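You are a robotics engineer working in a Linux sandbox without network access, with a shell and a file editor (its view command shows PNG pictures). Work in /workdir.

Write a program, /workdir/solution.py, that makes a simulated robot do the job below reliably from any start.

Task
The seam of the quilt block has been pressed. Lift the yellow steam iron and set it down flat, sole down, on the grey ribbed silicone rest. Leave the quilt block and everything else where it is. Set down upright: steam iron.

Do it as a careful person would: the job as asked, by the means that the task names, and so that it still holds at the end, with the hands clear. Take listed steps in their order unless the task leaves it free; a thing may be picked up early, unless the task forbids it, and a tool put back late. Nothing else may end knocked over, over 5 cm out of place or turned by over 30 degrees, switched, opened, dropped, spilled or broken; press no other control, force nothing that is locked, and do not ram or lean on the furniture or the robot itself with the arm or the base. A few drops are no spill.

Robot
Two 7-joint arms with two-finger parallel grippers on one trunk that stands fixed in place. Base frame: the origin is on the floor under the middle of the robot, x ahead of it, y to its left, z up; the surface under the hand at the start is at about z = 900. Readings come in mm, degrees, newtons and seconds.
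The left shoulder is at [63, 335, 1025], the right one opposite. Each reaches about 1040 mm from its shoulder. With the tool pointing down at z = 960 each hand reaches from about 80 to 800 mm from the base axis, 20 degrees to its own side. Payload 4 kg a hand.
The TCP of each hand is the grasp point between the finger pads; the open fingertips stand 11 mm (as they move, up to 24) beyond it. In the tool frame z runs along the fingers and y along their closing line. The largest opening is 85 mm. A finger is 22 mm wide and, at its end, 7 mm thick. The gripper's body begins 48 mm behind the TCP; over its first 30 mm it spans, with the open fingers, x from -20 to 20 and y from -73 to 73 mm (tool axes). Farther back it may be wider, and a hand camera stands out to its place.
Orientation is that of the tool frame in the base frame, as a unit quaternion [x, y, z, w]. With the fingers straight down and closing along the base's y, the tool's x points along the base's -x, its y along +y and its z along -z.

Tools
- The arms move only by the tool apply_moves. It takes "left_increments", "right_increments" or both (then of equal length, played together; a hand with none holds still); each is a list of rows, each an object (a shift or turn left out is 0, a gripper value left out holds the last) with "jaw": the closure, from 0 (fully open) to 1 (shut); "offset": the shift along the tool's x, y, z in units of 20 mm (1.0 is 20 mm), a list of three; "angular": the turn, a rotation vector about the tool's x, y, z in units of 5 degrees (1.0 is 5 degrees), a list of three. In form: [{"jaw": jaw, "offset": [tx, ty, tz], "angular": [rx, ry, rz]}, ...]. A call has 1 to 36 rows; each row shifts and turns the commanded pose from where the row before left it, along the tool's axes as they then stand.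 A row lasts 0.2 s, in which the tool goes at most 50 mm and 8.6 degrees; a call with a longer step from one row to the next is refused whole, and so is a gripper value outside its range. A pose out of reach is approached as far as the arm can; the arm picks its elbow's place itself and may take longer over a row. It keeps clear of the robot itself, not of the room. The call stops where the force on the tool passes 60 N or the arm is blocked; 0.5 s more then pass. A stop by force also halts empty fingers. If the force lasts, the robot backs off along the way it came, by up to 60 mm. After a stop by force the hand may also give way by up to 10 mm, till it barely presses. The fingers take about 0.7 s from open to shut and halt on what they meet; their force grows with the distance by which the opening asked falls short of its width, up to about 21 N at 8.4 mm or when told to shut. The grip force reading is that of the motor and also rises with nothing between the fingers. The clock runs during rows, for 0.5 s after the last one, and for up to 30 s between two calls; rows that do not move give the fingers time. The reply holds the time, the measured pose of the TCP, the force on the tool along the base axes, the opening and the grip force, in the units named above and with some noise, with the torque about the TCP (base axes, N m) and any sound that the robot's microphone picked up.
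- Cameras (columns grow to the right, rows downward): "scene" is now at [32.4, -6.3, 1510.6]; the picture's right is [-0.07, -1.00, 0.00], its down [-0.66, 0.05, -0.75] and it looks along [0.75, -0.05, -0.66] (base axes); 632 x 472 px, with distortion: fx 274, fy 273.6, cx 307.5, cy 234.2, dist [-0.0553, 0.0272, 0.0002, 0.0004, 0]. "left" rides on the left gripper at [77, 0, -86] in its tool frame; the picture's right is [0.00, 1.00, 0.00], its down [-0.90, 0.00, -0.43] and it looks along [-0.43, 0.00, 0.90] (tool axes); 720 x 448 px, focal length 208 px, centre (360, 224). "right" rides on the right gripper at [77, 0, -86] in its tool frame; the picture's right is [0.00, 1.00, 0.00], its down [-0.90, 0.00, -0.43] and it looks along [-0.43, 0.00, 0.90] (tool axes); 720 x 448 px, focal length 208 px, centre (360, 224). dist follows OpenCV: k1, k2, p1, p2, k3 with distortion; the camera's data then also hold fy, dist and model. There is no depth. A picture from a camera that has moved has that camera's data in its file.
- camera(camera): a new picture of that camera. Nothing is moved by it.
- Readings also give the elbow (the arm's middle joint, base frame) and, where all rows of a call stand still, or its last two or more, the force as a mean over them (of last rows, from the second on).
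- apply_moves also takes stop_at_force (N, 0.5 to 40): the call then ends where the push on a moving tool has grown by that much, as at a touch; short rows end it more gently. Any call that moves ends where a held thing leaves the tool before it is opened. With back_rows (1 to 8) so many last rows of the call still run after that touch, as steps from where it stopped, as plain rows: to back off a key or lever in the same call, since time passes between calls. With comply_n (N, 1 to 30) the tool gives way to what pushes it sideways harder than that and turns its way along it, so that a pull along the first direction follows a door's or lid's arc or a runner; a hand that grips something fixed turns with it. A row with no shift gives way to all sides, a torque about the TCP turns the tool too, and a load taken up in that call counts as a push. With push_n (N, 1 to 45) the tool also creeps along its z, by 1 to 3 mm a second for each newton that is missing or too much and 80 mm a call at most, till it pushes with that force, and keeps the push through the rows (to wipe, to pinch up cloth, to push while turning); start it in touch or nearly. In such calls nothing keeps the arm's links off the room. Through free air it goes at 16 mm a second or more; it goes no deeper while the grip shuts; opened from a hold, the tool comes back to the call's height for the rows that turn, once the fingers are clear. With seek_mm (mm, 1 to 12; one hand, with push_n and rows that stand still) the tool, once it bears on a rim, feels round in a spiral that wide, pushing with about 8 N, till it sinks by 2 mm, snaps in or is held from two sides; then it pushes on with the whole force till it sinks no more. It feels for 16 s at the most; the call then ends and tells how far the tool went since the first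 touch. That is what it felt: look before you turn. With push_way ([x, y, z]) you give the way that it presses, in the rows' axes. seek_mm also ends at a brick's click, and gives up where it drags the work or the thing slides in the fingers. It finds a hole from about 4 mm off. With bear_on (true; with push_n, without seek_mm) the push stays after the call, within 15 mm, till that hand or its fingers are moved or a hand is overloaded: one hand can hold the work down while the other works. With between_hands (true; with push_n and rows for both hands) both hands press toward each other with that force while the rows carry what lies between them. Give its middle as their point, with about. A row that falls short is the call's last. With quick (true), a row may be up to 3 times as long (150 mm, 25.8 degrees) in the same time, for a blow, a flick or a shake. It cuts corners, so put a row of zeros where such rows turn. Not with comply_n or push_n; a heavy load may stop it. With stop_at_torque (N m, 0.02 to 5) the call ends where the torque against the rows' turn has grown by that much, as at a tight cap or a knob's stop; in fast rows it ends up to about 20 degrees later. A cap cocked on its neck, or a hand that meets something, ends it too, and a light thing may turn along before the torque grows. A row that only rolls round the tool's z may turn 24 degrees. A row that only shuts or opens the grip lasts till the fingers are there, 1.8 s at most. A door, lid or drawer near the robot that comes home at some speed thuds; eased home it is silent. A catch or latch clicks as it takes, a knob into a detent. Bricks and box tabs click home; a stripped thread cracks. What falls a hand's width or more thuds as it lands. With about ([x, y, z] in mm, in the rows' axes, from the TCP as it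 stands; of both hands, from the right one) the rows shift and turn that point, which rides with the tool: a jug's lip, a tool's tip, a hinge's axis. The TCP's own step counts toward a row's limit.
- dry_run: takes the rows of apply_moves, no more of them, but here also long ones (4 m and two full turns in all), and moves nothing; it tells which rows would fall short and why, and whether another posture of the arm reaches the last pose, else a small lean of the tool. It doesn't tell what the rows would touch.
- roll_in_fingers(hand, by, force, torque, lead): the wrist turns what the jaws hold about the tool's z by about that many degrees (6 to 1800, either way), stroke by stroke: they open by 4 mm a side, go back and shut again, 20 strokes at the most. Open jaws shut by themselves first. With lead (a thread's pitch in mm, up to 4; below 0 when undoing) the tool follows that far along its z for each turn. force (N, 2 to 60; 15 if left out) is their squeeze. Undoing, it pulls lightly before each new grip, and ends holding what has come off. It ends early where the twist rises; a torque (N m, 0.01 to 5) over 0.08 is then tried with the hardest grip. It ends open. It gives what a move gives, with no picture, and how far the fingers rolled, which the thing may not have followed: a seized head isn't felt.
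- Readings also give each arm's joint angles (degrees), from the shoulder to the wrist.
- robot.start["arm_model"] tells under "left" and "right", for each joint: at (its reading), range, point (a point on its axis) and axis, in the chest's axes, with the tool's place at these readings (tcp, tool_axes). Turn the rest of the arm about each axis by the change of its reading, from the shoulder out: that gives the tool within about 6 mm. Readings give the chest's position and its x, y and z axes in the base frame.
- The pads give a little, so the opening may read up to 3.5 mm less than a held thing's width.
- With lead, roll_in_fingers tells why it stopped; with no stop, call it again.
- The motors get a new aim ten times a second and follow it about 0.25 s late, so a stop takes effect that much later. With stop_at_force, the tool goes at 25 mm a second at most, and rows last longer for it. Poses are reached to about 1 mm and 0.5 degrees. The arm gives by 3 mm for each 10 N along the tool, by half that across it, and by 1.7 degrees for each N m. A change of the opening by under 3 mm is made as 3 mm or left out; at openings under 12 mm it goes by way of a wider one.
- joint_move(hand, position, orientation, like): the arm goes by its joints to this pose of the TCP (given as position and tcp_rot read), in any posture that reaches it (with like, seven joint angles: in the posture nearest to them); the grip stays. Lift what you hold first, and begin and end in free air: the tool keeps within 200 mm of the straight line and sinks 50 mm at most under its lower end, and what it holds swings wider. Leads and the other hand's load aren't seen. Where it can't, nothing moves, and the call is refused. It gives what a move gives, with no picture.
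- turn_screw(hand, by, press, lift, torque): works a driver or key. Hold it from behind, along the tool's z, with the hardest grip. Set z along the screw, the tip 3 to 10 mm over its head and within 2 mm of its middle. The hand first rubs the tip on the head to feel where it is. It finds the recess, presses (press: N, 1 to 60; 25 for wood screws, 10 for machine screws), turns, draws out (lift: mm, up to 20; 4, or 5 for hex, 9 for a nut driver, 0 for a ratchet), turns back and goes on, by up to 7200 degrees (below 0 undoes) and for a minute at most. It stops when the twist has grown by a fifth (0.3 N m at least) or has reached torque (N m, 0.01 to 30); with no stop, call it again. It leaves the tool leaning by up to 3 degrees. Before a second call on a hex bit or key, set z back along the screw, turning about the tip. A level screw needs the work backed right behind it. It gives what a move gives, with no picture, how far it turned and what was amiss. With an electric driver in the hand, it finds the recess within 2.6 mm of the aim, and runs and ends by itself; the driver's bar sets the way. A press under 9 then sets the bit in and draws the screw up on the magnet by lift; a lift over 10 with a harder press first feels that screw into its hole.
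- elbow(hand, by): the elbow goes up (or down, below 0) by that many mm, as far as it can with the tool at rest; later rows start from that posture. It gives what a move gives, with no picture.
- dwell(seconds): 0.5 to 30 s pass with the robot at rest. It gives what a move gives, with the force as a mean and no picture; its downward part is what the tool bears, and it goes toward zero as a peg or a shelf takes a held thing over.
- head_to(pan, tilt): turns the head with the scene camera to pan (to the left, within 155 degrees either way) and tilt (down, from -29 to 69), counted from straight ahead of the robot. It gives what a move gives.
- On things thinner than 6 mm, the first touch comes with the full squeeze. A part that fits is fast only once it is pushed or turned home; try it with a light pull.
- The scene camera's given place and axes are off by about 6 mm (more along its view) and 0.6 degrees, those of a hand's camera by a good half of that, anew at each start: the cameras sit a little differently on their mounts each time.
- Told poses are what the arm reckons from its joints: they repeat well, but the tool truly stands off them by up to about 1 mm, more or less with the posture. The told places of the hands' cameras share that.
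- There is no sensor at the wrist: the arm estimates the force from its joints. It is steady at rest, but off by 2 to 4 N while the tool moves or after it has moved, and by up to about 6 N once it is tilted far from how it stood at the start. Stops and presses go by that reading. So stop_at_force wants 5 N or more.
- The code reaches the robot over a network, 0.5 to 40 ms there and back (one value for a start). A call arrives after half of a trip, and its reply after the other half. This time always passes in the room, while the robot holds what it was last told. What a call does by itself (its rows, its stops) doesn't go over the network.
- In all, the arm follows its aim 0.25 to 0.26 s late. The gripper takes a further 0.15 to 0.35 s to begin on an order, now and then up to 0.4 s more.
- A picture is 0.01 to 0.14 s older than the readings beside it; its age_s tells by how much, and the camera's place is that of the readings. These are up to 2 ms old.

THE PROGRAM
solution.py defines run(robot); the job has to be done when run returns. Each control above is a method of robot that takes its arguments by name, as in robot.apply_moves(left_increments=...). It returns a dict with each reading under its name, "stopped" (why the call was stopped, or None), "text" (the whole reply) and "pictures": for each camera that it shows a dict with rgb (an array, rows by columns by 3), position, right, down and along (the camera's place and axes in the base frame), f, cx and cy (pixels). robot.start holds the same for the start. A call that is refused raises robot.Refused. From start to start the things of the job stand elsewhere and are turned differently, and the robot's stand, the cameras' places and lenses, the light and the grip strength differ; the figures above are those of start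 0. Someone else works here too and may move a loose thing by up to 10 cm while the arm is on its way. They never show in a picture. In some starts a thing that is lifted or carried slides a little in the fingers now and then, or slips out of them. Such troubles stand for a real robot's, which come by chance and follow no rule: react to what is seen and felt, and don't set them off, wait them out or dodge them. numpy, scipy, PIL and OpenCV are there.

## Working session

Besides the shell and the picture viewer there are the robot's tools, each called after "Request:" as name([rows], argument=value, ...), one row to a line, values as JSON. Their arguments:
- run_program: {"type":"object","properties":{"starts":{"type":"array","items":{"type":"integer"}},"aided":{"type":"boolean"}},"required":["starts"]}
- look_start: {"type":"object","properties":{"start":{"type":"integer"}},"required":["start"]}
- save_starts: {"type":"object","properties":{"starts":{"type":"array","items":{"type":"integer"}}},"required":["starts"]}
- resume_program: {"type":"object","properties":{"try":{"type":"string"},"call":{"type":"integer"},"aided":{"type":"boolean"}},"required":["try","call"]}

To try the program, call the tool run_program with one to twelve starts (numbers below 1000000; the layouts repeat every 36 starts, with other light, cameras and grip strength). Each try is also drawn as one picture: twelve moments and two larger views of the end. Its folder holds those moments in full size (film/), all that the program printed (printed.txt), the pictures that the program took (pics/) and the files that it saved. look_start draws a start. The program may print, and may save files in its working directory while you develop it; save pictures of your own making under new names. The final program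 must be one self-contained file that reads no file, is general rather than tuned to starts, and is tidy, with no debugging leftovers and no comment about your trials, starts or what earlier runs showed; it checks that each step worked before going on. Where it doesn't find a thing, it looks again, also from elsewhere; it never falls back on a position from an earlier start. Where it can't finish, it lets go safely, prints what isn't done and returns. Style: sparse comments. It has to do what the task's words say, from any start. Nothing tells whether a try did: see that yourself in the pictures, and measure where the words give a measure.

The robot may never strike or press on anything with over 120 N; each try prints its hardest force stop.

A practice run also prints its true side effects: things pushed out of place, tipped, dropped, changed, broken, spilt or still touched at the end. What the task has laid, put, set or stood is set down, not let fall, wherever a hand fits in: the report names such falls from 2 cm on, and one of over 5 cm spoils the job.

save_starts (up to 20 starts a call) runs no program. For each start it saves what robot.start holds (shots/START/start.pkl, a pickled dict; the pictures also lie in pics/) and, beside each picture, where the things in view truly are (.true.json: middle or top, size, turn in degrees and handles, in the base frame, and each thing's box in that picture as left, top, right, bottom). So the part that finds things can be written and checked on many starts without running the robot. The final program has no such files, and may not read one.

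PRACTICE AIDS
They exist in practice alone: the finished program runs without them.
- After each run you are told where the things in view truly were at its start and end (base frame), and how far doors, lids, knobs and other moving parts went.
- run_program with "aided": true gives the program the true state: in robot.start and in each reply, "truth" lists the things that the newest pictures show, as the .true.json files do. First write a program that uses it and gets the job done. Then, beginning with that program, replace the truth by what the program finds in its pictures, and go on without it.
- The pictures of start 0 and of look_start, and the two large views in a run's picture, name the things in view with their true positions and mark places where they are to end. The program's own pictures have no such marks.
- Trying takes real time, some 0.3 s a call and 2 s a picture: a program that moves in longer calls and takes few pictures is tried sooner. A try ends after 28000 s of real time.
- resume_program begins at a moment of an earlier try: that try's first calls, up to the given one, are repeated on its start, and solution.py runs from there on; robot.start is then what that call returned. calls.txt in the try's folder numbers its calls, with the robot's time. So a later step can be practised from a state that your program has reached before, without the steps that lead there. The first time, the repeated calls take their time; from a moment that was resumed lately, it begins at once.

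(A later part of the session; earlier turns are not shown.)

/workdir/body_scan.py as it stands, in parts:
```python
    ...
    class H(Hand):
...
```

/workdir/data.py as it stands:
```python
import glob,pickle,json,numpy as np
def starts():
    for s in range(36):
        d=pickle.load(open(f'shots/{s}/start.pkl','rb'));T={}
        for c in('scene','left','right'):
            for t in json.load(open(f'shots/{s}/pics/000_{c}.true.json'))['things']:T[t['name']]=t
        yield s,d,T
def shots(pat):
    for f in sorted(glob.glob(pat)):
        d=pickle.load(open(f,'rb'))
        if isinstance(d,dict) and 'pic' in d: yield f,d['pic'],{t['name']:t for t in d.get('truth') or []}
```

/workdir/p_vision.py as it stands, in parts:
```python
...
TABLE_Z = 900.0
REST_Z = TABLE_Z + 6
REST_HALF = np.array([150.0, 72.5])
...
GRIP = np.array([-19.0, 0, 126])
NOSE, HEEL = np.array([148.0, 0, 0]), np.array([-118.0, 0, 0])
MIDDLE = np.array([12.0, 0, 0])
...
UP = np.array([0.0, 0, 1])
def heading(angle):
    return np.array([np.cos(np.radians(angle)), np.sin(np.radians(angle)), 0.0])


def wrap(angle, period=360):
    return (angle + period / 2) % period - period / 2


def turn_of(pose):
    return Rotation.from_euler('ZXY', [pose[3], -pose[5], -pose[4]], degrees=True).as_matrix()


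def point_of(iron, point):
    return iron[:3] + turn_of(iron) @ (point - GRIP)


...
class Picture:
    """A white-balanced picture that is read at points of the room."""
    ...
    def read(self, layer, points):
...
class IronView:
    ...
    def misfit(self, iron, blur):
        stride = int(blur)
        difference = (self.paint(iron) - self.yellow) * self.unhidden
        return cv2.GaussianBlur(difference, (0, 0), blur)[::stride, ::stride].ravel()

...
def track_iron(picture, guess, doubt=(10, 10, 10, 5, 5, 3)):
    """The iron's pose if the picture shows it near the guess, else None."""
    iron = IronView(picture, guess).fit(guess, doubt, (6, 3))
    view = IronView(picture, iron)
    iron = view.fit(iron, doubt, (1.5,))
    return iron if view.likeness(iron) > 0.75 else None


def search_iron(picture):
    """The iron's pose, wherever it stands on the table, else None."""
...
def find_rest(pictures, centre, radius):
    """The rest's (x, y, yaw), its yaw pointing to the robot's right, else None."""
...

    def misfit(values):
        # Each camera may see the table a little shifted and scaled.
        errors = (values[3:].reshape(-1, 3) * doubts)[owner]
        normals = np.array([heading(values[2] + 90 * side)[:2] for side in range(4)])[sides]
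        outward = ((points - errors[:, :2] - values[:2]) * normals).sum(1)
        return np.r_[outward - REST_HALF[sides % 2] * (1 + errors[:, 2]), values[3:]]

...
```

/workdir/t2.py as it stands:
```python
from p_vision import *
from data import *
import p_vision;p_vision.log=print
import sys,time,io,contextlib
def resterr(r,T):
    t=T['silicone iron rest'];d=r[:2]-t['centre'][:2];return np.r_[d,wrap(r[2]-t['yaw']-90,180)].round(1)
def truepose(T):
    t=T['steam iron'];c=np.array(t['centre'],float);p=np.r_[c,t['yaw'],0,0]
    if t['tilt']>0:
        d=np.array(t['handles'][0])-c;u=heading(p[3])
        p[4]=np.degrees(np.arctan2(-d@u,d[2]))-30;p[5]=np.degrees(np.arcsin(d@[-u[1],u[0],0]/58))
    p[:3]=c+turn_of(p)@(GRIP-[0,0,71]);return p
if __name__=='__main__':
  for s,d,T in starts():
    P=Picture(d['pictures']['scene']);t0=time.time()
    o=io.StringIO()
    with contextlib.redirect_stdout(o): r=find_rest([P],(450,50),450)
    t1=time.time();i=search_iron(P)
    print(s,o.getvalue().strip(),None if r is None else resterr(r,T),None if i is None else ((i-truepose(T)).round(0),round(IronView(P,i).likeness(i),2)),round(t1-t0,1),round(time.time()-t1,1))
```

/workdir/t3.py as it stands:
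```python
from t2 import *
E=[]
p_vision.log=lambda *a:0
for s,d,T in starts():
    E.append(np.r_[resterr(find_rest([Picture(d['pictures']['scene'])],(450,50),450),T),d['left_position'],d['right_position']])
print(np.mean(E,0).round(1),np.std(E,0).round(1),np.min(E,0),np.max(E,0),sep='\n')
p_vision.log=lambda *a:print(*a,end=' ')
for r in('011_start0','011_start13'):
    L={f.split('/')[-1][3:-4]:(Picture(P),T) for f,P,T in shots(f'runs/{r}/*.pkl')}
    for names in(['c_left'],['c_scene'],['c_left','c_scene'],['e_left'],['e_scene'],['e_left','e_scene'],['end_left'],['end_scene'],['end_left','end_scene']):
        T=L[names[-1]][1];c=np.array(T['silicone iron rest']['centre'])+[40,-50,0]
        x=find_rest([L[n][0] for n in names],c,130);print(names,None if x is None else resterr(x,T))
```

View /workdir/pics/a.png

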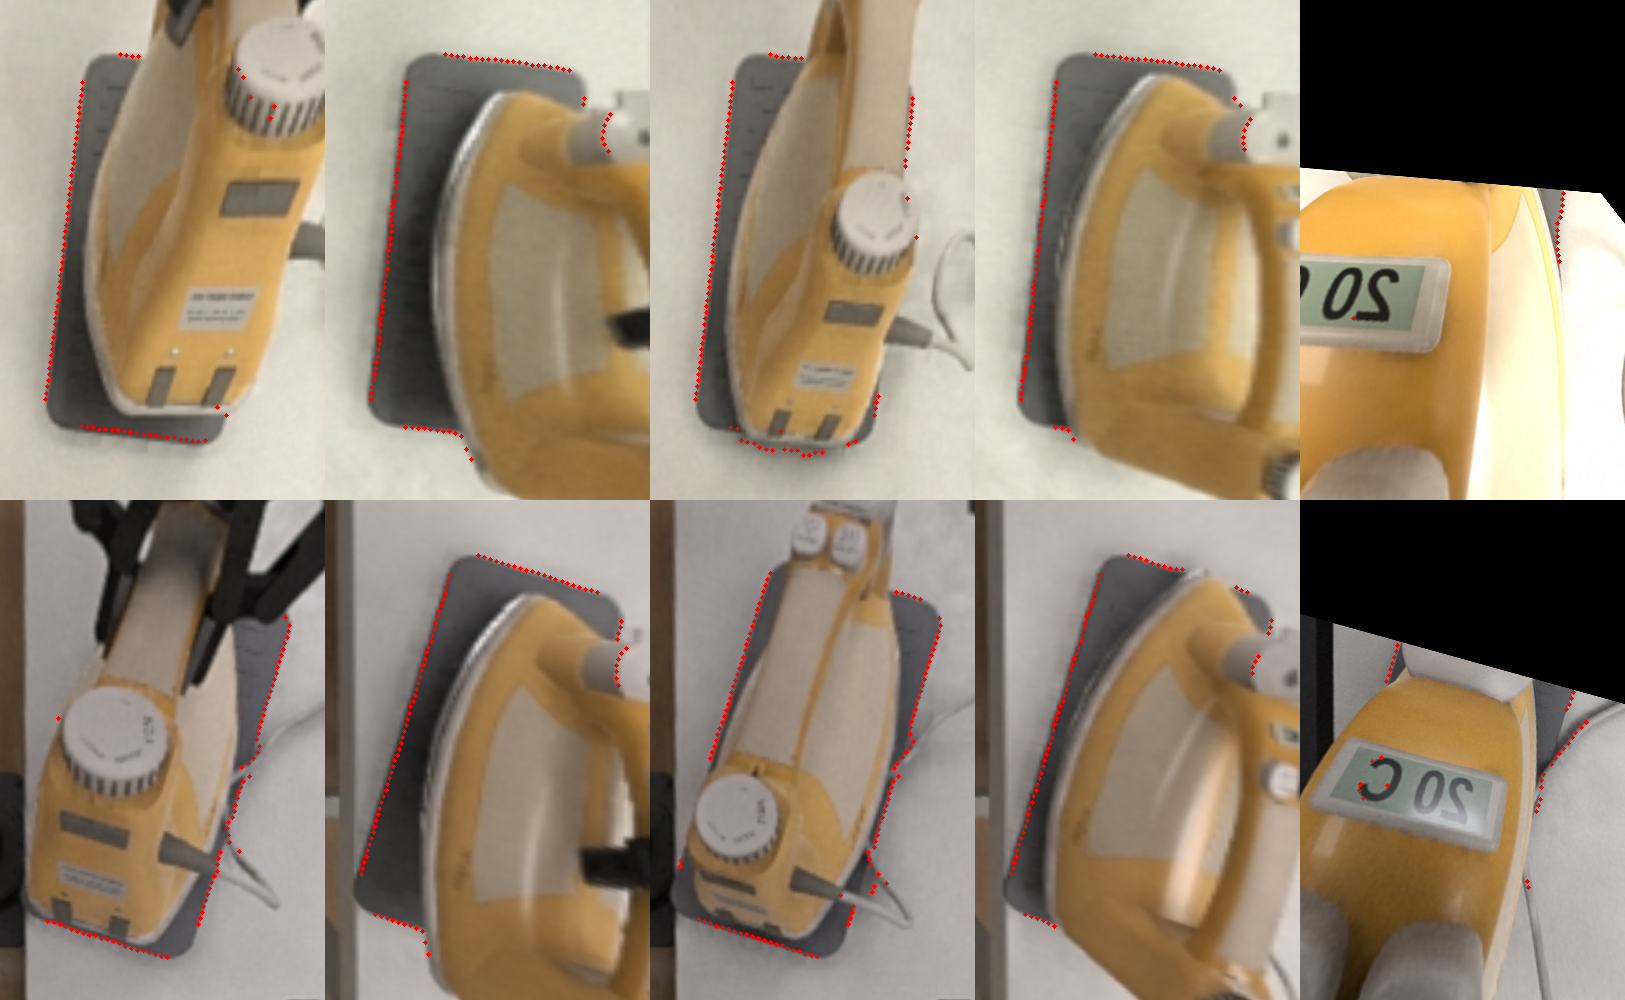

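```bash
cd /workdir && python - <<'EOF'
s=open('p_vision.py').read()
a=s.index("    def misfit(values):\n        # Each")
s=s[:a]+'''    def gaps(values):
        # Each camera may see the table a little shifted and scaled.
        errors = (values[3:].reshape(-1, 3) * doubts)[owner]
        normals = np.array([heading(values[2] + 90 * side)[:2] for side in range(4)])[sides]
        outward = ((points - errors[:, :2] - values[:2]) * normals).sum(1)
        return outward - REST_HALF[sides % 2] * (1 + errors[:, 2])

    fit = np.r_[rest, np.zeros(doubts.size)]
    for width in (10, 6, 4, 3, 2, 2):
        weights = 0.5 / (1 + (gaps(fit) / width) ** 2)
        fit = least_squares(lambda values: np.r_[weights * gaps(values), values[3:]], fit).x
    close = sides[np.abs(gaps(fit)) < 3]
    log('   rest', np.bincount(close, minlength=4), len(sides), fit[3:].round(1)) #DEBUG
    return fit[:3] if (close % 2 == 0).sum() >= 8 and (close % 2 == 1).sum() >= 22 else None
'''
open('p_vision.py','w').write(s)
EOF
python t3.py | tail -18
cat > p_hand.py <<'EOF'


FINGERS_DOWN = np.diag([1.0, -1, -1])
UPPER_ARM, FOREARM, WRIST_TO_TCP = 420.8, 314.4, 309.5
IRON_WEIGHT = 14.5
CLEAR_Z = TABLE_Z + 250


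def tool_axes(pose):
    return turn_of(pose) @ FINGERS_DOWN


def pose_from(position, turn, near_yaw):
    yaw, roll, pitch = Rotation.from_matrix(turn).as_euler('ZXY', degrees=True)
    return np.r_[position, near_yaw + wrap(yaw - near_yaw), -pitch, -roll]


def shifted(pose, shift):
    return np.r_[pose[:3] + shift, pose[3:]]


def backed_off(pose, distance):
    return shifted(pose, -distance * tool_axes(pose)[:, 2])


def in_steps(start, poses, step, turn):
    steps = []
    for pose in poses:
        change = pose - start
        count = int(max(np.linalg.norm(change[:3]) / step, np.abs(change[3:]).sum() / turn) + 0.999)
        steps += [start + change * (i + 1) / count for i in range(count)]
        start = pose
    return steps


class Hand:
    def __init__(self, robot, readings, side):
        self.robot, self.readings, self.side = robot, readings, side
        self.sign = 1 if side == 'right' else -1
        self.shoulder = np.add(robot.start['arm_model'][side]['point'][1], robot.start['chest position'])
        self.loaded = False

    def reading(self, name):
        return self.readings[f'{self.side}_{name}']

    def bearing(self, pose):
        return np.degrees(np.arctan2(pose[1] - self.shoulder[1], pose[0] - self.shoulder[0]))

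    def pose(self):
        """The hand's pose, its yaw counted through the wrist's range."""
        position = np.array(self.reading('position'), float)
        turn = Rotation.from_quat(self.reading('tcp_rot')).as_matrix() @ FINGERS_DOWN
        return pose_from(position, turn, self.bearing(position) + self.sign * (self.reading('joint angles')[6] + 5))

    def strain(self, pose):
        """Wrist distance, wrist bend, and shoulder torque (N m) when holding the iron."""
        fingers = tool_axes(pose)[:, 2]
        wrist = pose[:3] - WRIST_TO_TCP * fingers - self.shoulder
        distance = np.linalg.norm(wrist)
        out = wrist / distance
        across = (UP - out[2] * out) / np.hypot(out[0], out[1])
        along = min((UPPER_ARM ** 2 - FOREARM ** 2 + distance ** 2) / (2 * distance), UPPER_ARM)
        elbow = along * out + np.sqrt(UPPER_ARM ** 2 - along ** 2) * across
        bend = np.degrees(np.arccos(np.clip((wrist - elbow) @ fingers / FOREARM, -1, 1)))
        moment = 9.81 * (1.98 * elbow + 3.04 * wrist + 330 * fingers) + IRON_WEIGHT * (pose[:3] - self.shoulder)
        return distance, bend, np.hypot(moment[0], moment[1]) / 1000

    def reaches(self, pose):
        distance, bend, _ = self.strain(pose)
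        return distance < 720 and bend < 112

    def bears(self, pose):
        return self.strain(pose)[2] < 34.5

    def within_reach(self, pose, loaded):
        """The pose, drawn toward the shoulder as far as the arm needs it."""
        for _ in range(100):
            if self.reaches(pose) and (not loaded or self.bears(pose)):
                break
            pose = shifted(pose, -3 * heading(self.bearing(backed_off(pose, WRIST_TO_TCP))))
        return pose

    def leaning(self, position, yaw, roll):
        """A hand pose over the handle whose fingers lean away from the shoulder."""
        bearing = self.bearing(position)
        yaw = np.clip(yaw, bearing - 158, bearing + 158)
        return np.r_[position, yaw, np.clip(45 * np.cos(np.radians(yaw - bearing)), -27, 27), roll]

    def move(self, poses, step=35, turn=8, exact=False, **options):
        """Go through the poses; False if the arm was stopped or fell behind."""
        pose = self.pose()
        way = in_steps(pose, poses, step, turn)
        if not exact:
            way = in_steps(pose, [self.within_reach(p, self.loaded) for p in way], 1.3 * step, turn)
        for first in range(0, len(way), 36):
            rows = []
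            for goal in way[first:first + 36]:
                axes = tool_axes(pose)
                spin = Rotation.from_matrix(axes.T @ tool_axes(goal)).as_rotvec(degrees=True)
                rows.append({'offset': (axes.T @ (goal - pose)[:3] / 20).tolist(), 'angular': (spin / 5).tolist()})
                pose = goal
            self.play(rows, **options)
            miss = self.pose() - pose
            log('  move', self.side, self.readings['time'], self.pose().round(0), 'miss', miss.round(0), 'F', self.reading('wrist_force'), 'w', self.reading('grip_width'), np.round(self.strain(self.pose())), self.readings['stopped'] or '') #DEBUG
            if self.readings['stopped'] or np.linalg.norm(miss[:3]) > 20 or np.abs(miss[3:]).max() > 5:
                return False
        return True

    def play(self, rows, **options):
        self.readings.update(self.robot.apply_moves(**{f'{self.side}_increments': rows}, **options))

    def travel(self, goal):
        """Go to the goal with empty fingers, high and on the robot's side of the table."""
        for _ in range(3):
            pose = self.pose()
            if np.abs(pose - self.within_reach(goal, False)).max() < 12:
                return True
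            way = [np.r_[min(p[0], 540), p[1], max(p[2], CLEAR_Z), p[3:]] for p in (pose, goal)]
            if self.move([np.r_[pose[:2], max(pose[2], CLEAR_Z - 30), pose[3:]]] + way + [goal]):
                return True
        return False

    def grip(self):
        self.play([{'jaw': 1}, {}])
        self.loaded = True
        return self.holds()

    def holds(self):
        return self.loaded and 28 < self.reading('grip_width') < 42

    def release(self):
        self.play([{'jaw': 0}, {}])
        self.loaded = False
        self.move([backed_off(self.pose(), 80)], step=15)
EOF
cat > p_job.py <<'EOF'


class Trouble(Exception):
    """The job can't go on."""


def place_on(rest):
    """The pose of the iron when it stands on the rest, with its cord away from the robot."""
    turn = turn_of(np.r_[0, 0, 0, rest[2], 0, 0])
    return np.r_[np.r_[rest[:2], REST_Z] + turn @ (GRIP - MIDDLE), rest[2], 0, 0]


class Job:
    def __init__(self, robot):
        self.robot = robot
        readings = dict(robot.start)
        self.left, self.right = Hand(robot, readings, 'left'), Hand(robot, readings, 'right')
        self.rest = self.origin = None

    def picture(self, camera):
        return Picture(self.robot.camera(camera=camera)['pictures'][camera])

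    def other(self, hand):
        return self.left if hand is self.right else self.right

    def stand_by(self, hand):
        """Keep the hand off its own end of the rest, with its camera on it."""
        x, y, yaw = (350, -130 * hand.sign, -90) if self.rest is None else self.rest
        position = np.array([x, y, CLEAR_Z]) + 280 * hand.sign * heading(yaw) + 90 * heading(yaw + 90)
        return hand.travel(np.r_[position, yaw + 90 + 90 * hand.sign, 45, 15 * hand.sign])

    def views(self):
        """Pictures of the table, from more and more places."""
        for pan, tilt in ((0, 48), (-25, 42), (25, 42), (0, 60)):
            self.robot.head_to(pan=pan, tilt=tilt)
            yield self.picture('scene')
        self.robot.head_to(pan=0, tilt=48)
        for hand in (self.left, self.right):
            yield self.picture(hand.side)

    def survey(self):
        """Find the rest and the iron afresh; returns the iron's pose."""
        rest = iron = None
        for picture in self.views():
            if rest is None:
                rest = find_rest([picture], (450, 50), 450)
            if iron is None:
                iron = search_iron(picture)
            if rest is not None and iron is not None:
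                log('survey', iron.round(0), rest.round(0), err(iron, rest)) #DEBUG
                self.rest = rest
                return iron
        raise Trouble(f"the {'iron' if iron is None else 'rest'} is nowhere to be seen")

    def find_rest_by(self, iron, pictures):
        """Find the rest again, with each camera set right by where it sees the iron."""
        for picture in pictures:
            seen = track_iron(picture, iron)
            log('   align', None if seen is None else (seen - iron).round(1)) #DEBUG
            if seen is not None and np.linalg.norm((seen - iron)[:3]) < 35:
                picture.eye, picture.error = picture.eye + (iron - seen)[:3], 2.0
        rest = find_rest(pictures, self.rest, 140)
        log('  rest', None if rest is None else rest.round(0), err(None, rest)) #DEBUG
        return rest

    def is_placed(self, iron):
        """Whether the iron stands flat and squarely on the rest."""
        if np.linalg.norm((iron - place_on(self.rest))[:3]) > 45:
            return False
        pictures = [self.picture(camera) for camera in ('scene', 'left', 'right')]
        seen = [pose for pose in (track_iron(picture, iron) for picture in pictures) if pose is not None]
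        log('  views', [err(p, None) for p in seen]) #DEBUG
        iron = np.mean(seen or [iron], 0)
        iron[2] = REST_Z + GRIP[2]
        rest = self.find_rest_by(iron, pictures)
        if rest is not None:
            self.rest = rest
        miss = iron - place_on(self.rest)
        along, across, _ = turn_of(iron).T @ miss[:3]
        log('check', round(along, 1), round(across, 1), miss[3:].round(1)) #DEBUG
        return abs(along) < 15 and abs(across) < 10 and abs(wrap(miss[3])) < 4 and np.hypot(*miss[4:]) < 2

    @staticmethod
    def landing(hand, goal, roll):
        """The hand pose at the goal, or else as near to it along the rest as the arm can bear."""
        for short in range(0, 300, 5):
            pose = hand.leaning(goal[:3] + short * hand.sign * heading(goal[3]), goal[3], roll)
            if hand.bears(pose) and hand.reaches(pose) and hand.reaches(shifted(pose, 30 * UP)):
                return pose
        return hand.within_reach(hand.leaning(goal[:3], goal[3], roll), True)

    def plan_grasp(self, iron, hands):
        """The hand, grasp and sideways lean with which the iron gets nearest to its place."""
        goal, plans = place_on(self.rest), []
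        for hand in hands:
            for roll in range(-28, 30, 2):
                lean = np.r_[0, 0, 0, 0, hand.leaning(iron[:3], iron[3], roll)[4:]]
                grasp = pose_from(iron[:3], turn_of(iron) @ turn_of(lean), hand.bearing(iron))
                if not hand.reaches(grasp) or abs(grasp[3] - hand.bearing(grasp)) > 160:
                    continue
                if hand is self.left and not (hand.bears(grasp) and abs(wrap(iron[3] - goal[3])) < 40):
                    continue
                short = np.linalg.norm((self.landing(hand, goal, roll) - goal)[:3])
                cost = short + abs(roll) + hand.strain(grasp)[2] + 40 * (not hand.reaches(backed_off(grasp, 40)))
                plans.append((cost, hand, grasp, roll))
        if not plans or np.hypot(*iron[4:]) > 35:
            raise Trouble("the iron's handle is out of reach")
        return min(plans, key=lambda plan: plan[0])[1:]

    def pick(self, iron):
        """Grip the handle; returns the hand and its sideways lean, or None."""
        hand, grasp, roll = self.plan_grasp(iron, (self.left, self.right))
        self.stand_by(self.other(hand))
        if not hand.travel(backed_off(grasp, 100)):
            return None
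        for distance in (100, 0):
            seen = track_iron(self.picture(hand.side), iron)
            log('  hand view', None if seen is None else seen.round(0), err(seen, None)) #DEBUG
            if seen is None or np.linalg.norm((seen - iron)[:2]) > (45 if distance else 8):
                hand.move([backed_off(hand.pose(), 100 - distance)], step=15)
                return None
            if distance:
                iron = seen
                _, grasp, roll = self.plan_grasp(iron, (hand,))
                if not (hand.move([backed_off(grasp, 60)], step=15)
                        and hand.move([grasp], step=10, exact=True, stop_at_force=15)):
                    hand.release()
                    return None
        if not hand.grip():
            hand.release()
            return None
        return hand, roll

    def held_iron(self, hand):
        """The iron's pose in the fingers, where it may have swung or slid."""
        pose, picture = hand.pose(), self.picture(hand.side)
        for pitch in (0, -12, 12, -24, 24):
            iron = track_iron(picture, np.r_[pose[:4], pitch, 0])
            if iron is not None and np.linalg.norm((iron - pose)[:3]) < 50:
                closing = tool_axes(pose)[:, 1]
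                iron = shifted(iron, closing * (closing @ (pose - iron)[:3]))
                log('  held', iron.round(0), (turn_of(iron).T @ (pose - iron)[:3]).round(0), err(iron, None)) #DEBUG
                return iron
        log('  held: not seen') #DEBUG
        return np.r_[pose[:4], 0, 0]

    def lift(self, hand):
        """Take the weight, draw the iron in to where the arm can bear it, and raise it."""
        start = shifted(hand.pose(), 10 * UP)
        near = start.copy()
        while not hand.bears(near) and near[0] > 300:
            near[0] -= 5
        raised = shifted(near, [-30 * (near[0] < start[0]), 0, 12])
        return hand.move([start, near, raised], step=8, exact=True) and hand.holds()

    def swing(self, hand, roll):
        """Turn the iron into line with the rest, out where its cord stays behind the rest."""
        x, y, z, first_yaw = self.origin[:4]
        turn = self.rest[2] - first_yaw
        stages = [(190, 0, 0), (260, 50, 0.37), (290, 80, 0.68), (290, 100, 1)]
        pose = hand.pose()
        way = [hand.leaning([x - back, y - aside, z + 20], first_yaw + share * turn, roll)
               for back, aside, share in stages]
        way = [p for p in way if p[3] < pose[3] - 15 or p[0] < pose[0] - 30]
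        return hand.move([np.r_[pose[:2], z + 20, pose[3:]]] + way, step=15, turn=5) and hand.holds()

    def bring_over(self, hand, roll):
        """Carry the iron over the rest, wherever that now is; returns its hand pose there, or None."""
        for _ in range(6):
            observer = self.other(hand)
            self.stand_by(observer)
            pose, iron = hand.pose(), self.held_iron(hand)
            rest = self.find_rest_by(iron, [self.picture('scene'), self.picture(observer.side)])
            if rest is None:
                raise Trouble('the rest is no longer to be seen')
            self.rest = rest
            goal = place_on(rest)
            along, _, height = turn_of(iron).T @ (pose - iron)[:3]
            landing = self.landing(hand, shifted(goal, along * heading(goal[3]) + height * UP), roll)
            toe = NOSE if iron[4] < 0 else HEEL
            lever = pose[:3] - point_of(iron, toe)
            flat = np.r_[0, 0, 0, pose[3], 0, 0]
            tilted = lever - turn_of(flat) @ (GRIP + [along, 0, height] - toe)
            hover = shifted(landing, tilted + 20 * UP)
            miss = hand.within_reach(hover, True) - pose
            log('over', landing.round(0), 'short', np.linalg.norm((landing - goal)[:2]).round(0), 'tilted', tilted.round(0), 'miss', miss.round(0)) #DEBUG
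            if np.linalg.norm(miss[:2]) < 12 and abs(miss[3]) < 3:
                return hover, landing
            way = [hover]
            if np.linalg.norm(miss[:2]) > 60:
                nose, far = heading(goal[3]), heading(goal[3] + 90)
                ahead = np.clip((pose[:3] - hover[:3]) @ nose - 40, 0, 300)
                stops = [hover[:3] + 40 * far + distance * nose for distance in (ahead, 0)]
                way = [hand.leaning(np.r_[min(x, max(pose[0], hover[0]) + 20), y, max(z, pose[2] if d else 0)], goal[3], roll)
                       for (x, y, z), d in zip(stops, (1, 0))] + way
            if not (hand.move(way, step=15, turn=5) and hand.holds()):
                return None
        return None

    def set_down(self, hand, hover, landing):
        """Lower the iron onto its low end and let it settle about that, until the rest bears it."""
        hanging = hand.reading('wrist_force')[2]
        hand.move([hover, shifted(hover, -12 * UP)], step=8, exact=True)
        way = [shifted(hover, -20 * UP), landing, shifted(landing, -15 * UP)]
        for _ in range(4):
            hand.move([p for p in way if p[2] < hand.pose()[2]], step=4, exact=True, stop_at_force=11)
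            borne = hand.reading('wrist_force')[2] - hanging
            pitch = self.held_iron(hand)[4]
            log('down', round(borne, 1), round(pitch, 1), (hand.pose() - landing).round(0)) #DEBUG
            if not hand.holds() or (borne > 8 and abs(pitch) < 2.5) or borne > 30:
                break

    def do(self):
        for hand in (self.left, self.right):
            self.stand_by(hand)
        for _ in range(8):
            iron = self.survey()
            if self.is_placed(iron):
                return
            held = self.pick(iron)
            if held:
                hand, roll = held
                if self.origin is None:
                    self.origin = hand.pose()
                carried = self.lift(hand)
                if carried and abs(wrap(iron[3] - self.rest[2])) > 40:
                    carried = self.swing(hand, roll)
                poses = self.bring_over(hand, roll) if carried else None
                if poses:
                    self.set_down(hand, *poses)
                self.let_go(hand)
            for hand in (self.left, self.right):
                self.stand_by(hand)
        if not self.is_placed(self.survey()):
            raise Trouble('the iron would not stand squarely on the rest')

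    def let_go(self, hand):
        """Open the hand, once whatever lies below bears the iron."""
        if hand.holds() and hand.reading('wrist_force')[2] < -8:
            pose = hand.pose()
            hand.move([np.r_[pose[:2], TABLE_Z + GRIP[2] - 15, pose[3:]]], step=5, exact=True, stop_at_force=11)
        hand.release()


def run(robot):
    job = Job(robot)
    try:
        job.do()
        print('The iron stands flat on its rest.')
    except (Trouble, robot.Refused) as reason:
        for hand in (job.left, job.right):
            if hand.loaded:
                job.let_go(hand)
        print(f'Not done: the iron is not confirmed to stand on its rest, because {reason}.')
EOF
cat > p_dev.py <<'EOF'


import pickle
np.set_printoptions(suppress=True, linewidth=200)
_T = {}
_LOG = open('log.txt', 'w')
def log(*a):
    print(*a, file=_LOG, flush=True)
def _true():
    t = _T['steam iron']; c = np.array(t['centre'], float); p = np.r_[c, t['yaw'], 0, 0]
    if t['tilt'] > 0:
        d = np.array(t['handles'][0]) - c; u = heading(p[3])
        p[4] = np.degrees(np.arctan2(-d @ u, d[2])) - 30; p[5] = np.degrees(np.arcsin(d @ [-u[1], u[0], 0] / 58))
    p[:3] = c + turn_of(p) @ (GRIP - [0, 0, 71]); return p
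def err(iron, rest):
    o = ''
    if iron is not None and 'steam iron' in _T:
        p = _true(); d = iron - p; d[:3] = turn_of(p).T @ d[:3]; o += f" ironerr {d.round(1)} tilt {_T['steam iron']['tilt']}"
    if rest is not None and 'silicone iron rest' in _T:
        t = _T['silicone iron rest']; o += f" resterr {np.r_[rest[:2] - t['centre'][:2], wrap(rest[2] - t['yaw'] - 90, 180)].round(1)}"
    return o
class _Spy:
    def __init__(s, r): s.r = r; s.n = 0
    def __getattr__(s, n): return getattr(s.r, n)
    def camera(s, camera):
        r = s.r.camera(camera=camera); s.n += 1
        _T.update({t['name']: t for t in r.get('truth') or []})
        pickle.dump({'pic': r['pictures'][camera], 'truth': list(_T.values())}, open(f'{s.n:02d}_{camera}.pkl', 'wb'))
        log(f'   [{s.n} {camera}]')
        return r
_run = run
def run(robot):
    _run(_Spy(robot))
EOF
cat > build.sh <<'EOF'
#!/bin/bash
cd /workdir
if [ "$1" = dev ]; then cat p_vision.py p_hand.py p_job.py p_dev.py > solution.py
else cat p_vision.py p_hand.py p_job.py | grep -v '#DEBUG' > solution.py; fi
python -m py_compile solution.py && wc -l solution.py
EOF
chmod +x build.sh; ./build.sh dev
```

```text
   rest [21 52 21 52] 146 [ 0.  -0.  -0.5] ['c_left'] [-6.8 -1.6 -0.2]
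   rest [21 52 21 52] 146 [-0.  -0.  -0.5] ['c_scene'] [-7.4 -2.6 -0.6]
   rest [ 42 104  42 104] 292 [ 0.   0.  -0.5 -0.1 -0.1 -0.5] ['c_left', 'c_scene'] [-6.9 -1.7 -0.4]
   rest [ 6  2 21 52] 83 [-0.   0.  -0.4] ['e_left'] [-6.1 -2.2 -0.4]
   rest [21  3 12 52] 91 [ 0.  -0.  -0.3] ['e_scene'] [-6.1 -2.5 -0.8]
   rest [ 28   5  33 104] 175 [-0.   0.  -0.3  0.  -0.  -0.3] ['e_left', 'e_scene'] [-6.1 -2.3 -0.5]
   rest [ 0 13 14 50] 93 [-0.  -0.  -0.4] ['end_left'] [-7.8 10.7 -0.3]
   rest [21  2  4 52] 88 [ 0.  -0.  -0.1] ['end_scene'] [-6.2 -2.3 -0.6]
   rest [ 29  18   9 104] 180 [-0.   0.  -0.3  0.  -0.   0. ] ['end_left', 'end_scene'] [-6.2 -2.  -0.4]
   rest [21 52 21 47] 141 [ 0.  -0.  -0.6] ['c_left'] [-5.7  7.8  0.2]
   rest [21 52 21 50] 144 [-0.  -0.  -0.9] ['c_scene'] [ 1.1  3.6 -0.1]
   rest [ 42 104  42  97] 285 [-0.3  0.2 -0.6  0.7 -0.5 -0.8] ['c_left', 'c_scene'] [-4.8  7.3  0.1]
   rest [ 0 48 21  0] 74 [-0. -0.  0.] ['e_left'] [-5.9  6.8  0.2]
   rest [21  1 11 37] 87 [-0.  -0.  -0.4] ['e_scene'] [2.  3.8 0.2]
   rest [21 49 31 50] 166 [-0.4  0.1  0.   0.9 -0.3 -0.5] ['e_left', 'e_scene'] [-4.8  6.4 -0.1]
   rest [ 5 42 21 30] 107 [-0.  -0.  -0.8] ['end_left'] [-5.3  6.8  0.2]
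   rest [13  1  8 48] 76 [ 0.   0.  -0.5] ['end_scene'] [ 2.7  3.4 -0.4]
   rest [18 44 28 83] 186 [-0.3  0.1 -0.9  0.8 -0.4 -0.4] ['end_left', 'end_scene'] [-4.1  6.5 -0.2]
675 solution.py
```

```bash
cd /workdir && cat > mock.py <<'EOF'
import sys,os,types,numpy as np
from data import starts
from scipy.spatial.transform import Rotation as Rot
src=''.join(open(f).read() for f in('p_vision.py','p_hand.py','p_job.py'))
def sim(d,T,verbose=False,restmove=None):
    S=types.ModuleType('S');exec(src,S.__dict__)
    S.log=(lambda *a:print(*a)) if verbose else (lambda *a:0);S.err=lambda *a:''
    t=T['steam iron'];iron=np.r_[t['centre'],t['yaw'],0,0].astype(float);iron[:3]+=S.turn_of(iron)@(S.GRIP-[0,0,71])
    t=T['silicone iron rest'];rest=np.r_[t['centre'][:2],(t['yaw']+90)%180-180].astype(float)
    W=dict(iron=iron,rest=rest,held=None,ev=[],t=0,machine=iron[:2]+[-78,-225],mc=1e9,path=[])
    class R:
        Refused=RuntimeError;start=d
        def __init__(s):
            s.r=dict(d);s.k={h:S.Hand(s,s.r,h).pose() for h in('left','right')};s.H={h:S.Hand(s,s.r,h) for h in s.k}
        def head_to(s,**k):pass
        def apply_moves(s,stop_at_force=None,**kw):
            (n,rows),=kw.items();h=n.split('_')[0];k=s.k[h];H=s.H[h];stopped=None;F=s.r[h+'_wrist_force'][2]
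            assert 1<=len(rows)<=36
            for row in rows:
                W['t']+=.2
                if 'jaw' in row:
                    if row['jaw']: 
                        assert np.linalg.norm((k-W['iron'])[:3])<3;W['held']=h;s.r[h+'_grip_width']=34;W['ev'].append(f'{h[0]}{k[4]:.0f}/{k[5]:.0f}')
                    else:
                        W['held']=None;s.r[h+'_grip_width']=85;F=0;W['ev'].append(f"short{np.linalg.norm((W['iron']-S.place_on(W['rest']))[:3]):.0f}")
                o=np.array(row.get('offset',[0,0,0]))*20.;a=np.array(row.get('angular',[0,0,0]))*5.
                assert np.linalg.norm(o)<=50 and np.linalg.norm(a)<=8.6
                A=S.tool_axes(k);k=S.pose_from(k[:3]+A@o,A@Rot.from_rotvec(a,degrees=True).as_matrix()@S.FINGERS_DOWN,k[3])
                dd,b,tq=H.strain(k)
                if dd>727 or b>117 or abs(k[3]-H.bearing(k))>163: W['ev'].append(f'LIM{h[0]}({dd:.0f},{b:.0f},{k[3]-H.bearing(k):.0f})')
                if W['held']==h:
                    F=-14;W['iron']=np.r_[k[:4],0,0];W['path'].append(W['iron'])
                    if restmove is not None and k[3]<-30 and 'mv' not in W: W['mv']=1;W['rest']=W['rest']+restmove
                    for q in([150,0,0],[60,-53,0],[-50,-64,0],[-150,-40,0]):
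                        W['mc']=min(W['mc'],np.linalg.norm(np.maximum((W['machine']-S.point_of(W['iron'],np.array(q))[:2])*[1,-1],0)))
                    if k[2]<1031: W['iron'][2]=k[2]=1032;F=0;stopped='force';break
            s.k[h]=k;q=list(s.r[h+'_joint angles']);q[6]=H.sign*(k[3]-H.bearing(k))-5
            s.r.update({h+'_position':k[:3],h+'_tcp_rot':Rot.from_matrix(S.tool_axes(k)).as_quat(),h+'_joint angles':q,h+'_wrist_force':[0,0,F],'stopped':stopped,'time':round(W['t'],1)})
            return dict(s.r)
    S.Job.picture=lambda s,c:types.SimpleNamespace(eye=np.zeros(3))
    S.find_rest=lambda *a:W['rest'].copy();S.search_iron=lambda p:W['iron'].copy();S.track_iron=lambda p,g:W['iron'].copy()
    S.print=lambda m:W['ev'].append(m[:60] if m.startswith('Not') else 'OK')
    S.run(R());return W
if __name__=='__main__':
    for s,d,T in starts():
        if len(sys.argv)>1 and s!=int(sys.argv[1]):continue
        W=sim(d,T,len(sys.argv)>1);print(s,W['rest'],round(W['t']),'machine',round(W['mc']),*W['ev'][:10])
EOF
python mock.py
```

```text
0 [493.  36. -83.] 44 machine 87 r27/28 short0 OK
1 [395.  35. -82.] 40 machine 87 r27/10 short0 OK
2 [361.  33. -99.] 42 machine 86 LIMr(562,93,163) r27/-0 short0 OK
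3 [ 420.   32. -105.] 43 machine 86 r27/12 short0 OK
4 [410.  30. -98.] 41 machine 86 r27/16 short0 OK
5 [ 388. -177.  -89.] 44 machine 87 LIMr(559,93,-177) LIMr(563,94,-170) LIMr(567,95,-164) r27/10 short0 OK
6 [418. 181. -63.] 42 machine 85 r27/10 short5 OK
7 [389. 142. -88.] 42 machine 87 r27/10 short0 OK
8 [418. 327. -98.] 58 machine 86 r27/26 short115 l5/0 short0 OK
9 [380. 218. -94.] 44 machine 86 r27/12 short0 OK
10 [419. 250. -74.] 53 machine 87 r27/12 short70 l25/-0 short0 OK
11 [473.  65. -73.] 53 machine 87 r27/28 short12 l27/-0 short0 OK
12 [398.  97. -87.] 41 machine 87 r27/-0 short0 OK
13 [410. 214. -71.] 51 machine 87 r27/12 short20 l27/0 short0 OK
14 [ 436.   37. -103.] 45 machine 86 r27/26 short0 OK
15 [449.  26. -74.] 43 machine 87 r27/28 short0 OK
16 [398. -47. -88.] 41 machine 87 LIMr(557,93,164) r27/12 short0 OK
17 [407.  71. -55.] 40 machine 84 r27/12 short0 OK
18 [ 462.  257. -100.] 55 machine 86 r27/14 short60 l4/0 short0 OK
19 [ 443.  267. -116.] 67 machine 88 r27/28 short70 l4/-0 short0 OK
20 [430.  92. -70.] 41 machine 87 r27/10 short0 OK
21 [ 475.  211. -103.] 57 machine 86 r27/26 short45 l4/-0 short0 OK
22 [469. 108. -89.] 41 machine 87 r27/12 short0 OK
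23 [ 390. -138.  -86.] 40 machine 87 r27/10 short0 OK
24 [ 385. -123.  -89.] 40 machine 87 r27/8 short0 OK
25 [ 347.  210. -111.] 56 machine 85 r27/-0 short0 l10/-0 short0 OK
26 [376. 259. -79.] 43 machine 87 r27/2 short0 OK
27 [450. 157. -99.] 44 machine 86 r27/10 short0 OK
28 [401.  96. -62.] 40 machine 85 r27/12 short0 OK
29 [ 367. -123.  -90.] 40 machine 87 r27/-0 short0 OK
30 [ 364.  221. -112.] 57 machine 85 r27/-0 short0 l7/-0 short0 OK
31 [355. 145. -53.] 41 machine 83 r27/-0 short0 OK
32 [394.  86. -82.] 40 machine 87 LIMr(557,93,164) r27/-0 short0 OK
33 [411. 211. -84.] 43 machine 87 r27/10 short0 OK
34 [ 484.  195. -101.] 8 machine 1000000000 Not done: the iron is not confirmed to stand on its rest, be
35 [441. 184. -75.] 55 machine 88 r27/28 short39 l27/-0 short0 OK
```

```bash
cd /workdir && python - <<'EOF'
s=open('p_hand.py').read()
s=s.replace("""        for _ in range(100):
            if self.reaches(pose)""","""        for _ in range(100):
            if self.reaches(pose)""")
s=s.replace("""WRIST_TO_TCP))))
        return pose
""","""WRIST_TO_TCP))))
        return np.r_[pose[:3], self.bearing(pose) + np.clip(pose[3] - self.bearing(pose), -162, 162), pose[4:]]
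""")
s=s.replace("-27, 27), roll]","-27, 29), roll]")
open('p_hand.py','w').write(s)
s=open('p_job.py').read()
s=s.replace("range(-28, 30, 2)","range(-36, 38, 2)")
open('p_job.py','w').write(s)
EOF
python mock.py | awk '{$2="";$3="";$4="";print}' | cut -c1-90 | sed -n '3p;6p;9p;20p;35p'; ./build.sh dev
```

```text
2    42 machine 86 r29/-0 short0 OK
5    -89.] 45 machine 87 LIMr(558,93,-170) r29/6 short0 OK
8    58 machine 86 r29/24 short110 l5/-0 short0 OK
19    -116.] 66 machine 85 r29/24 short65 l3/-0 short0 OK
34    -101.] 58 machine 90 r29/28 short45 l7/-0 short0 OK
675 solution.py
```

Request:
run_program(starts=[13,8], aided=true)

```text
start 13: the program ran to its end; ended at 225 s after 128 calls; force stops 0; side effects: none; picture: runs/016_start13/film.png
truly, at the start (base frame, mm): steam iron middle [841.0, -90.0, 997.0], turned 52.0 degrees; silicone iron rest middle [410.0, 214.0, 903.0], turned -161.0 degrees; iron cord middle [619.0, 215.0, 921.0]
truly, at the end (base frame, mm): steam iron middle [404.0, 226.0, 981.0], turned -72.0 degrees; silicone iron rest middle [411.0, 215.0, 903.0], turned -160.0 degrees; iron heat dial middle [362.0, 340.0, 1061.0], turned to 0.0 degrees (shut 0.0, open 210.0); iron filler lid middle [430.0, 137.0, 1015.0], turned to -0.0 degrees (shut 0.0, open 88.0); iron steam button middle [418.0, 200.0, 1047.0], slid to -0.0 (shut 0.0, open 4.0); iron spray button middle [398.0, 194.0, 1046.0], slid to -0.0 (shut 0.0, open 4.0); iron cord middle [535.0, 368.0, 922.0]; sewn centre patches middle [833.0, -31.0, 926.0], its own corners [[799.0, -5.0, 926.0], [810.0, -68.0, 926.0], [867.0, -58.0, 926.0], [857.0, 5.0, 926.0]], 100% lying open; started quilt block middle [852.0, -41.0, 926.0], its own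 corners [[750.0, 32.0, 926.0], [779.0, -143.0, 926.0], [954.0, -114.0, 930.0], [925.0, 61.0, 926.0]], 100% lying open; sewn leaf patch middle [876.0, -25.0, 926.0], its own corners [[858.0, 5.0, 926.0], [868.0, -58.0, 926.0], [894.0, -54.0, 926.0], [883.0, 9.0, 926.0]], 100% lying open; pressing board middle [884.0, 40.0, 914.0], turned -91.0 degrees; iron plug middle [750.0, 558.0, 955.0], turned 0.0 degrees; checked fabric strip middle [683.0, -332.0, 903.0], its own corners [[638.0, -301.0, 903.0], [638.0, -339.0, 903.0], [729.0, -360.0, 903.0], [728.0, -323.0, 903.0]], 100% lying open; flowered fabric strip middle [684.0, -337.0, 904.0], its own corners [[639.0, -307.0, 904.0], [640.0, -344.0, 904.0], [730.0, -365.0, 903.0], [729.0, -328.0, 903.0]], 100% lying open; dotted fabric strip middle [686.0, -340.0, 906.0], its own corners [[637.0, -317.0, 906.0], [642.0, -352.0, 903.0], [735.0, -363.0, 904.0], [729.0, -326.0, 903.0]], 100% lying open; leaf print cotton middle [766.0, 419.0, 912.0], its own corners [[711.0, 376.0, 903.0], [737.0, 305.0, 905.0], [881.0, 403.0, 908.0], [768.0, 563.0, 900.0]], 52% lying open
truly, parts that move: thread tension dial turns from -90 (shut) to 90 (open) degrees: -0 at the start, -0 to -0 on the way, -0 at the end; presser foot lever turns from 0 (shut) to 50 (open) degrees: 49.4 at the start, 49.4 to 49.4 on the way, 49.4 at the end; iron heat dial turns from 0 (shut) to 210 (open) degrees: 0 at the start, 0 to 0 on the way, 0 at the end; iron steam button slides from 0 (shut) to 4 (open) mm: -0 at the start, -0 to -0 on the way, -0 at the end; iron spray button slides from 0 (shut) to 4 (open) mm: -0 at the start, -0 to -0 on the way, -0 at the end; iron filler lid turns from 0 (shut) to 88 (open) degrees: -0 at the start, -0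 to -0 on the way, -0 at the end; bobbin cover slides from 0 (shut) to 45 (open) mm: 0 at the start, 0 to 0 on the way, 0 at the end
Not done: the iron is not confirmed to stand on its rest, because the iron would not stand squarely on the rest.

start 8: the program ran to its end; ended at 81 s after 31 calls; force stops 0; side effects: iron tipped; iron is still touched; iron was dropped, not set down; iron doesn't lie flat; steam iron was let fall 9 cm into its place; picture: runs/016_start8/film.png
truly, at the start (base frame, mm): steam iron middle [891.0, -90.0, 997.0], turned 52.0 degrees; silicone iron rest middle [418.0, 327.0, 903.0], turned 172.0 degrees; iron cord middle [669.0, 215.0, 921.0]; checked fabric strip middle [733.0, -332.0, 903.0], its own corners [[688.0, -301.0, 903.0], [688.0, -339.0, 903.0], [779.0, -360.0, 903.0], [778.0, -323.0, 903.0]], 100% lying open; flowered fabric strip middle [734.0, -337.0, 904.0], its own corners [[689.0, -307.0, 904.0], [690.0, -344.0, 904.0], [780.0, -365.0, 903.0], [779.0, -328.0, 903.0]], 100% lying open; dotted fabric strip middle [736.0, -340.0, 906.0], its own corners [[687.0, -317.0, 906.0], [692.0, -352.0, 903.0], [785.0, -363.0, 904.0], [779.0, -326.0, 903.0]], 100% lying open
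truly, at the end (base frame, mm): steam iron middle [239.0, 119.0, 866.0], turned 0.0 degrees; silicone iron rest middle [418.0, 327.0, 903.0], turned 172.0 degrees; iron filler lid middle [263.0, 119.0, 962.0], turned to -0.0 degrees (shut 0.0, open 88.0); iron spray button middle [201.0, 109.0, 927.0], slid to -0.0 (shut 0.0, open 4.0); iron steam button middle [201.0, 130.0, 927.0], slid to -0.0 (shut 0.0, open 4.0); iron heat dial middle [105.0, 119.0, 810.0], turned to 0.0 degrees (shut 0.0, open 210.0); iron cord middle [476.0, 357.0, 892.0]
truly, parts that move: thread tension dial turns from -90 (shut) to 90 (open) degrees: -0 at the start, -0 to -0 on the way, -0 at the end; iron heat dial turns from 0 (shut) to 210 (open) degrees: 0 at the start, 0 to 0 on the way, 0 at the end; iron steam button slides from 0 (shut) to 4 (open) mm: -0 at the start, -0 to -0 on the way, -0 at the end; iron spray button slides from 0 (shut) to 4 (open) mm: -0 at the start, -0 to -0 on the way, -0 at the end; iron filler lid turns from 0 (shut) to 88 (open) degrees: -0 at the start, -0 to -0 on the way, -0 at the end; bobbin cover slides from 0 (shut) to 45 (open) mm: 0 at the start, 0 to 0 on the way, 0 at the end
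Not done: the iron is not confirmed to stand on its rest, because the rest is no longer to be seen.
```

```bash
cd /workdir && cut -c1-210 runs/016_start8/log.txt; tail -12 runs/016_start8/calls.txt | cut -c1-250
```

```text
  move left 4.4 [ 440.  411. 1150.  -90.   45.  -15.] miss [ 0.  1.  0.  0. -0. -0.] F [2.8, -2.3, 0.7] w 85.1 [552. 101.  20.] 
  move right 8.9 [ 440. -410. 1150.   90.   45.   15.] miss [ 0.  0.  0. -0. -0.  0.] F [-0.2, 1.5, -1.7] w 85.1 [550. 101.  20.] 
   [1 scene]
   rest [17 52 21 17] 107 [ 0.   0.  -0.7]
survey [ 892. -103. 1052.   52.    0.    0.] [419. 324. -98.]  ironerr [ 9.2 -8.4 -0.3  0.3  0.1  0.4] tilt 0 resterr [ 1.1 -3.1  0.4]
  move left 16.5 [ 433.  472. 1150.  -97.   45.  -15.] miss [-0. -1. -0.  0.  0. -0.] F [1.3, -0.8, 0.2] w 85.1 [602. 112.  23.] 
  move right 22.6 [ 828. -118. 1129.   52.   29.   28.] miss [-1. -2.  1. -0.  0. -0.] F [-1.1, 0.6, 0.5] w 85.1 [690.  57.  37.] 
   [2 right]
  hand view [ 884. -106. 1044.   52.    1.    1.]  ironerr [ 1.6 -4.2 -8.2 -0.   0.6  0.8] tilt 0
  move right 24.9 [ 849. -115. 1092.   52.   29.   23.] miss [-1.  2. -0.  0. -0.  0.] F [-0.7, 0.7, 0.0] w 85.1 [707.  61.  39.] 
  move right 27.8 [ 884. -107. 1044.   52.   29.   23.] miss [ 0. -0.  0.  0. -0. -0.] F [-0.2, 0.8, -0.8] w 85.1 [720.  62.  41.] 
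   [3 right]
  hand view [ 883. -106. 1046.   52.   -1.    1.]  ironerr [ 1.5 -2.9 -6.1 -0.  -0.5  0.7] tilt 0
  move right 35.6 [ 744. -105. 1066.   52.   29.   23.] miss [ 1.  1.  1.  0. -0. -0.] F [-0.2, -0.2, -16.5] w 34.3 [610.  42.  33.] 
  move right 43.5 [ 516. -219. 1065.  -70.    5.   23.] miss [ 0.  0.  2. -0.  0.  1.] F [-1.1, 0.9, -15.9] w 35.6 [670. 113.  28.] 
  move right 46.0 [ 578. -207. 1064.  -98.  -17.   23.] miss [-0. -0.  1. -0. -0.  1.] F [-0.5, 3.2, -16.8] w 37.3 [693. 112.  31.] 
   [4 right]
  held [ 581. -210. 1072. -101.   -7.   -2.] [-2. -4. -8.]  ironerr [-5.8 -4.6 -7.5  0.1  0.5  1.6] tilt 8
   [5 scene]
   [6 left]
   align [ 9.7 -7.9  9.8 -0.1 -0.7 -1.9]
   align [-0.3  5.3 13.3  0.1 -2.  -3.8]
   rest [ 34 103  42  25] 205 [-3.7 -1.7 -2.6  3.7  1.7 -4.5]
  rest [410. 330. -98.]  resterr [-7.7  3.   0.1]
over [ 400.  258. 1024.  -98.  -27.   22.] short 103.0 tilted [ -2. -15.  19.] miss [-180.  451.   -1.   -0.  -10.   -1.]
  move right 55.0 [ 434.  233. 1058.  -98.  -27.   21.] miss [ 0. -1. -6. -0.  0. -1.] F [-0.9, 2.1, -16.1] w 37.3 [679.  81.  34.] 
  move right 56.9 [ 398.  244. 1058.  -98.  -27.   21.] miss [-0.  0. -5. -0.  0. -1.] F [-1.2, 2.2, -17.7] w 37.3 [664.  77.  34.] 
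   [7 right]
  held [ 401.  238. 1070.  -99.   -8.   -2.] [ -3.  -5. -12.]  ironerr [-7.  -3.8 -4.6  1.5 -2.1  2.4] tilt 8
   [8 scene]
   [9 left]
   align [ 8.7 -7.8  1.9 -2.   2.  -2.1]
   align None
   rest [21 47  0  0] 81 [-0.1 -0.6 -0.2  0.1  0.9  0.2]
  rest [352. 417.  -8.]  resterr [-66.2  90.   90. ]
over [ 249.  158. 1020.   -8.    8.   22.] short 273.0 tilted [ -8. -18.  23.] miss [-161. -124.    6.   90.   35.    1.]
  move right 66.8 [ 235.  120. 1062.   -8.    9.   22.] miss [ 1.  0. -2.  0.  0. -0.] F [-1.2, 0.6, -15.4] w 37.3 [672. 111.  29.] 
  move right 67.7 [ 237.  119. 1062.   -8.    8.   22.] miss [ 1. -1. -2. -0.  0. -0.] F [-2.0, -0.5, -14.7] w 37.3 [673. 111.  29.] 
  move left 70.9 [  87.  545. 1152.   -8.   45.  -15.] miss [-0.  0.  2.  0.  0. -0.] F [1.8, -2.2, 1.6] w 85.1 [432. 106.   9.] 
   [10 right]
  held: not seen
   [11 scene]
   [12 left]
   align None
   align [ 3.6  9.1 14.6  1.   1.2 -0.9]
   rest [0 0 0 0] 0 [0. 0. 0. 0. 0. 0.]
  rest None 
  move right 76.3 [ 238.  119. 1011.   -8.    8.   22.] miss [ 0. -0.  0.  0.  0. -0.] F [-1.7, -0.4, -12.1] w 37.3 [649. 102.  29.] 
  move right 80.7 [ 219.   99. 1085.   -8.    8.   21.] miss [ 0. -0.  0. -0.  0. -0.] F [-1.6, 0.7, 1.5] w 85.1 [663. 112.  27.] 
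20 56.9 s camera
21 57.2 s camera
22 57.3 s camera
23 66.8 s apply_moves
24 67.7 s apply_moves
25 70.9 s apply_moves
26 70.9 s camera
27 72.5 s camera
28 72.6 s camera
29 76.3 s apply_moves
30 78.8 s apply_moves
31 80.7 s apply_moves
```

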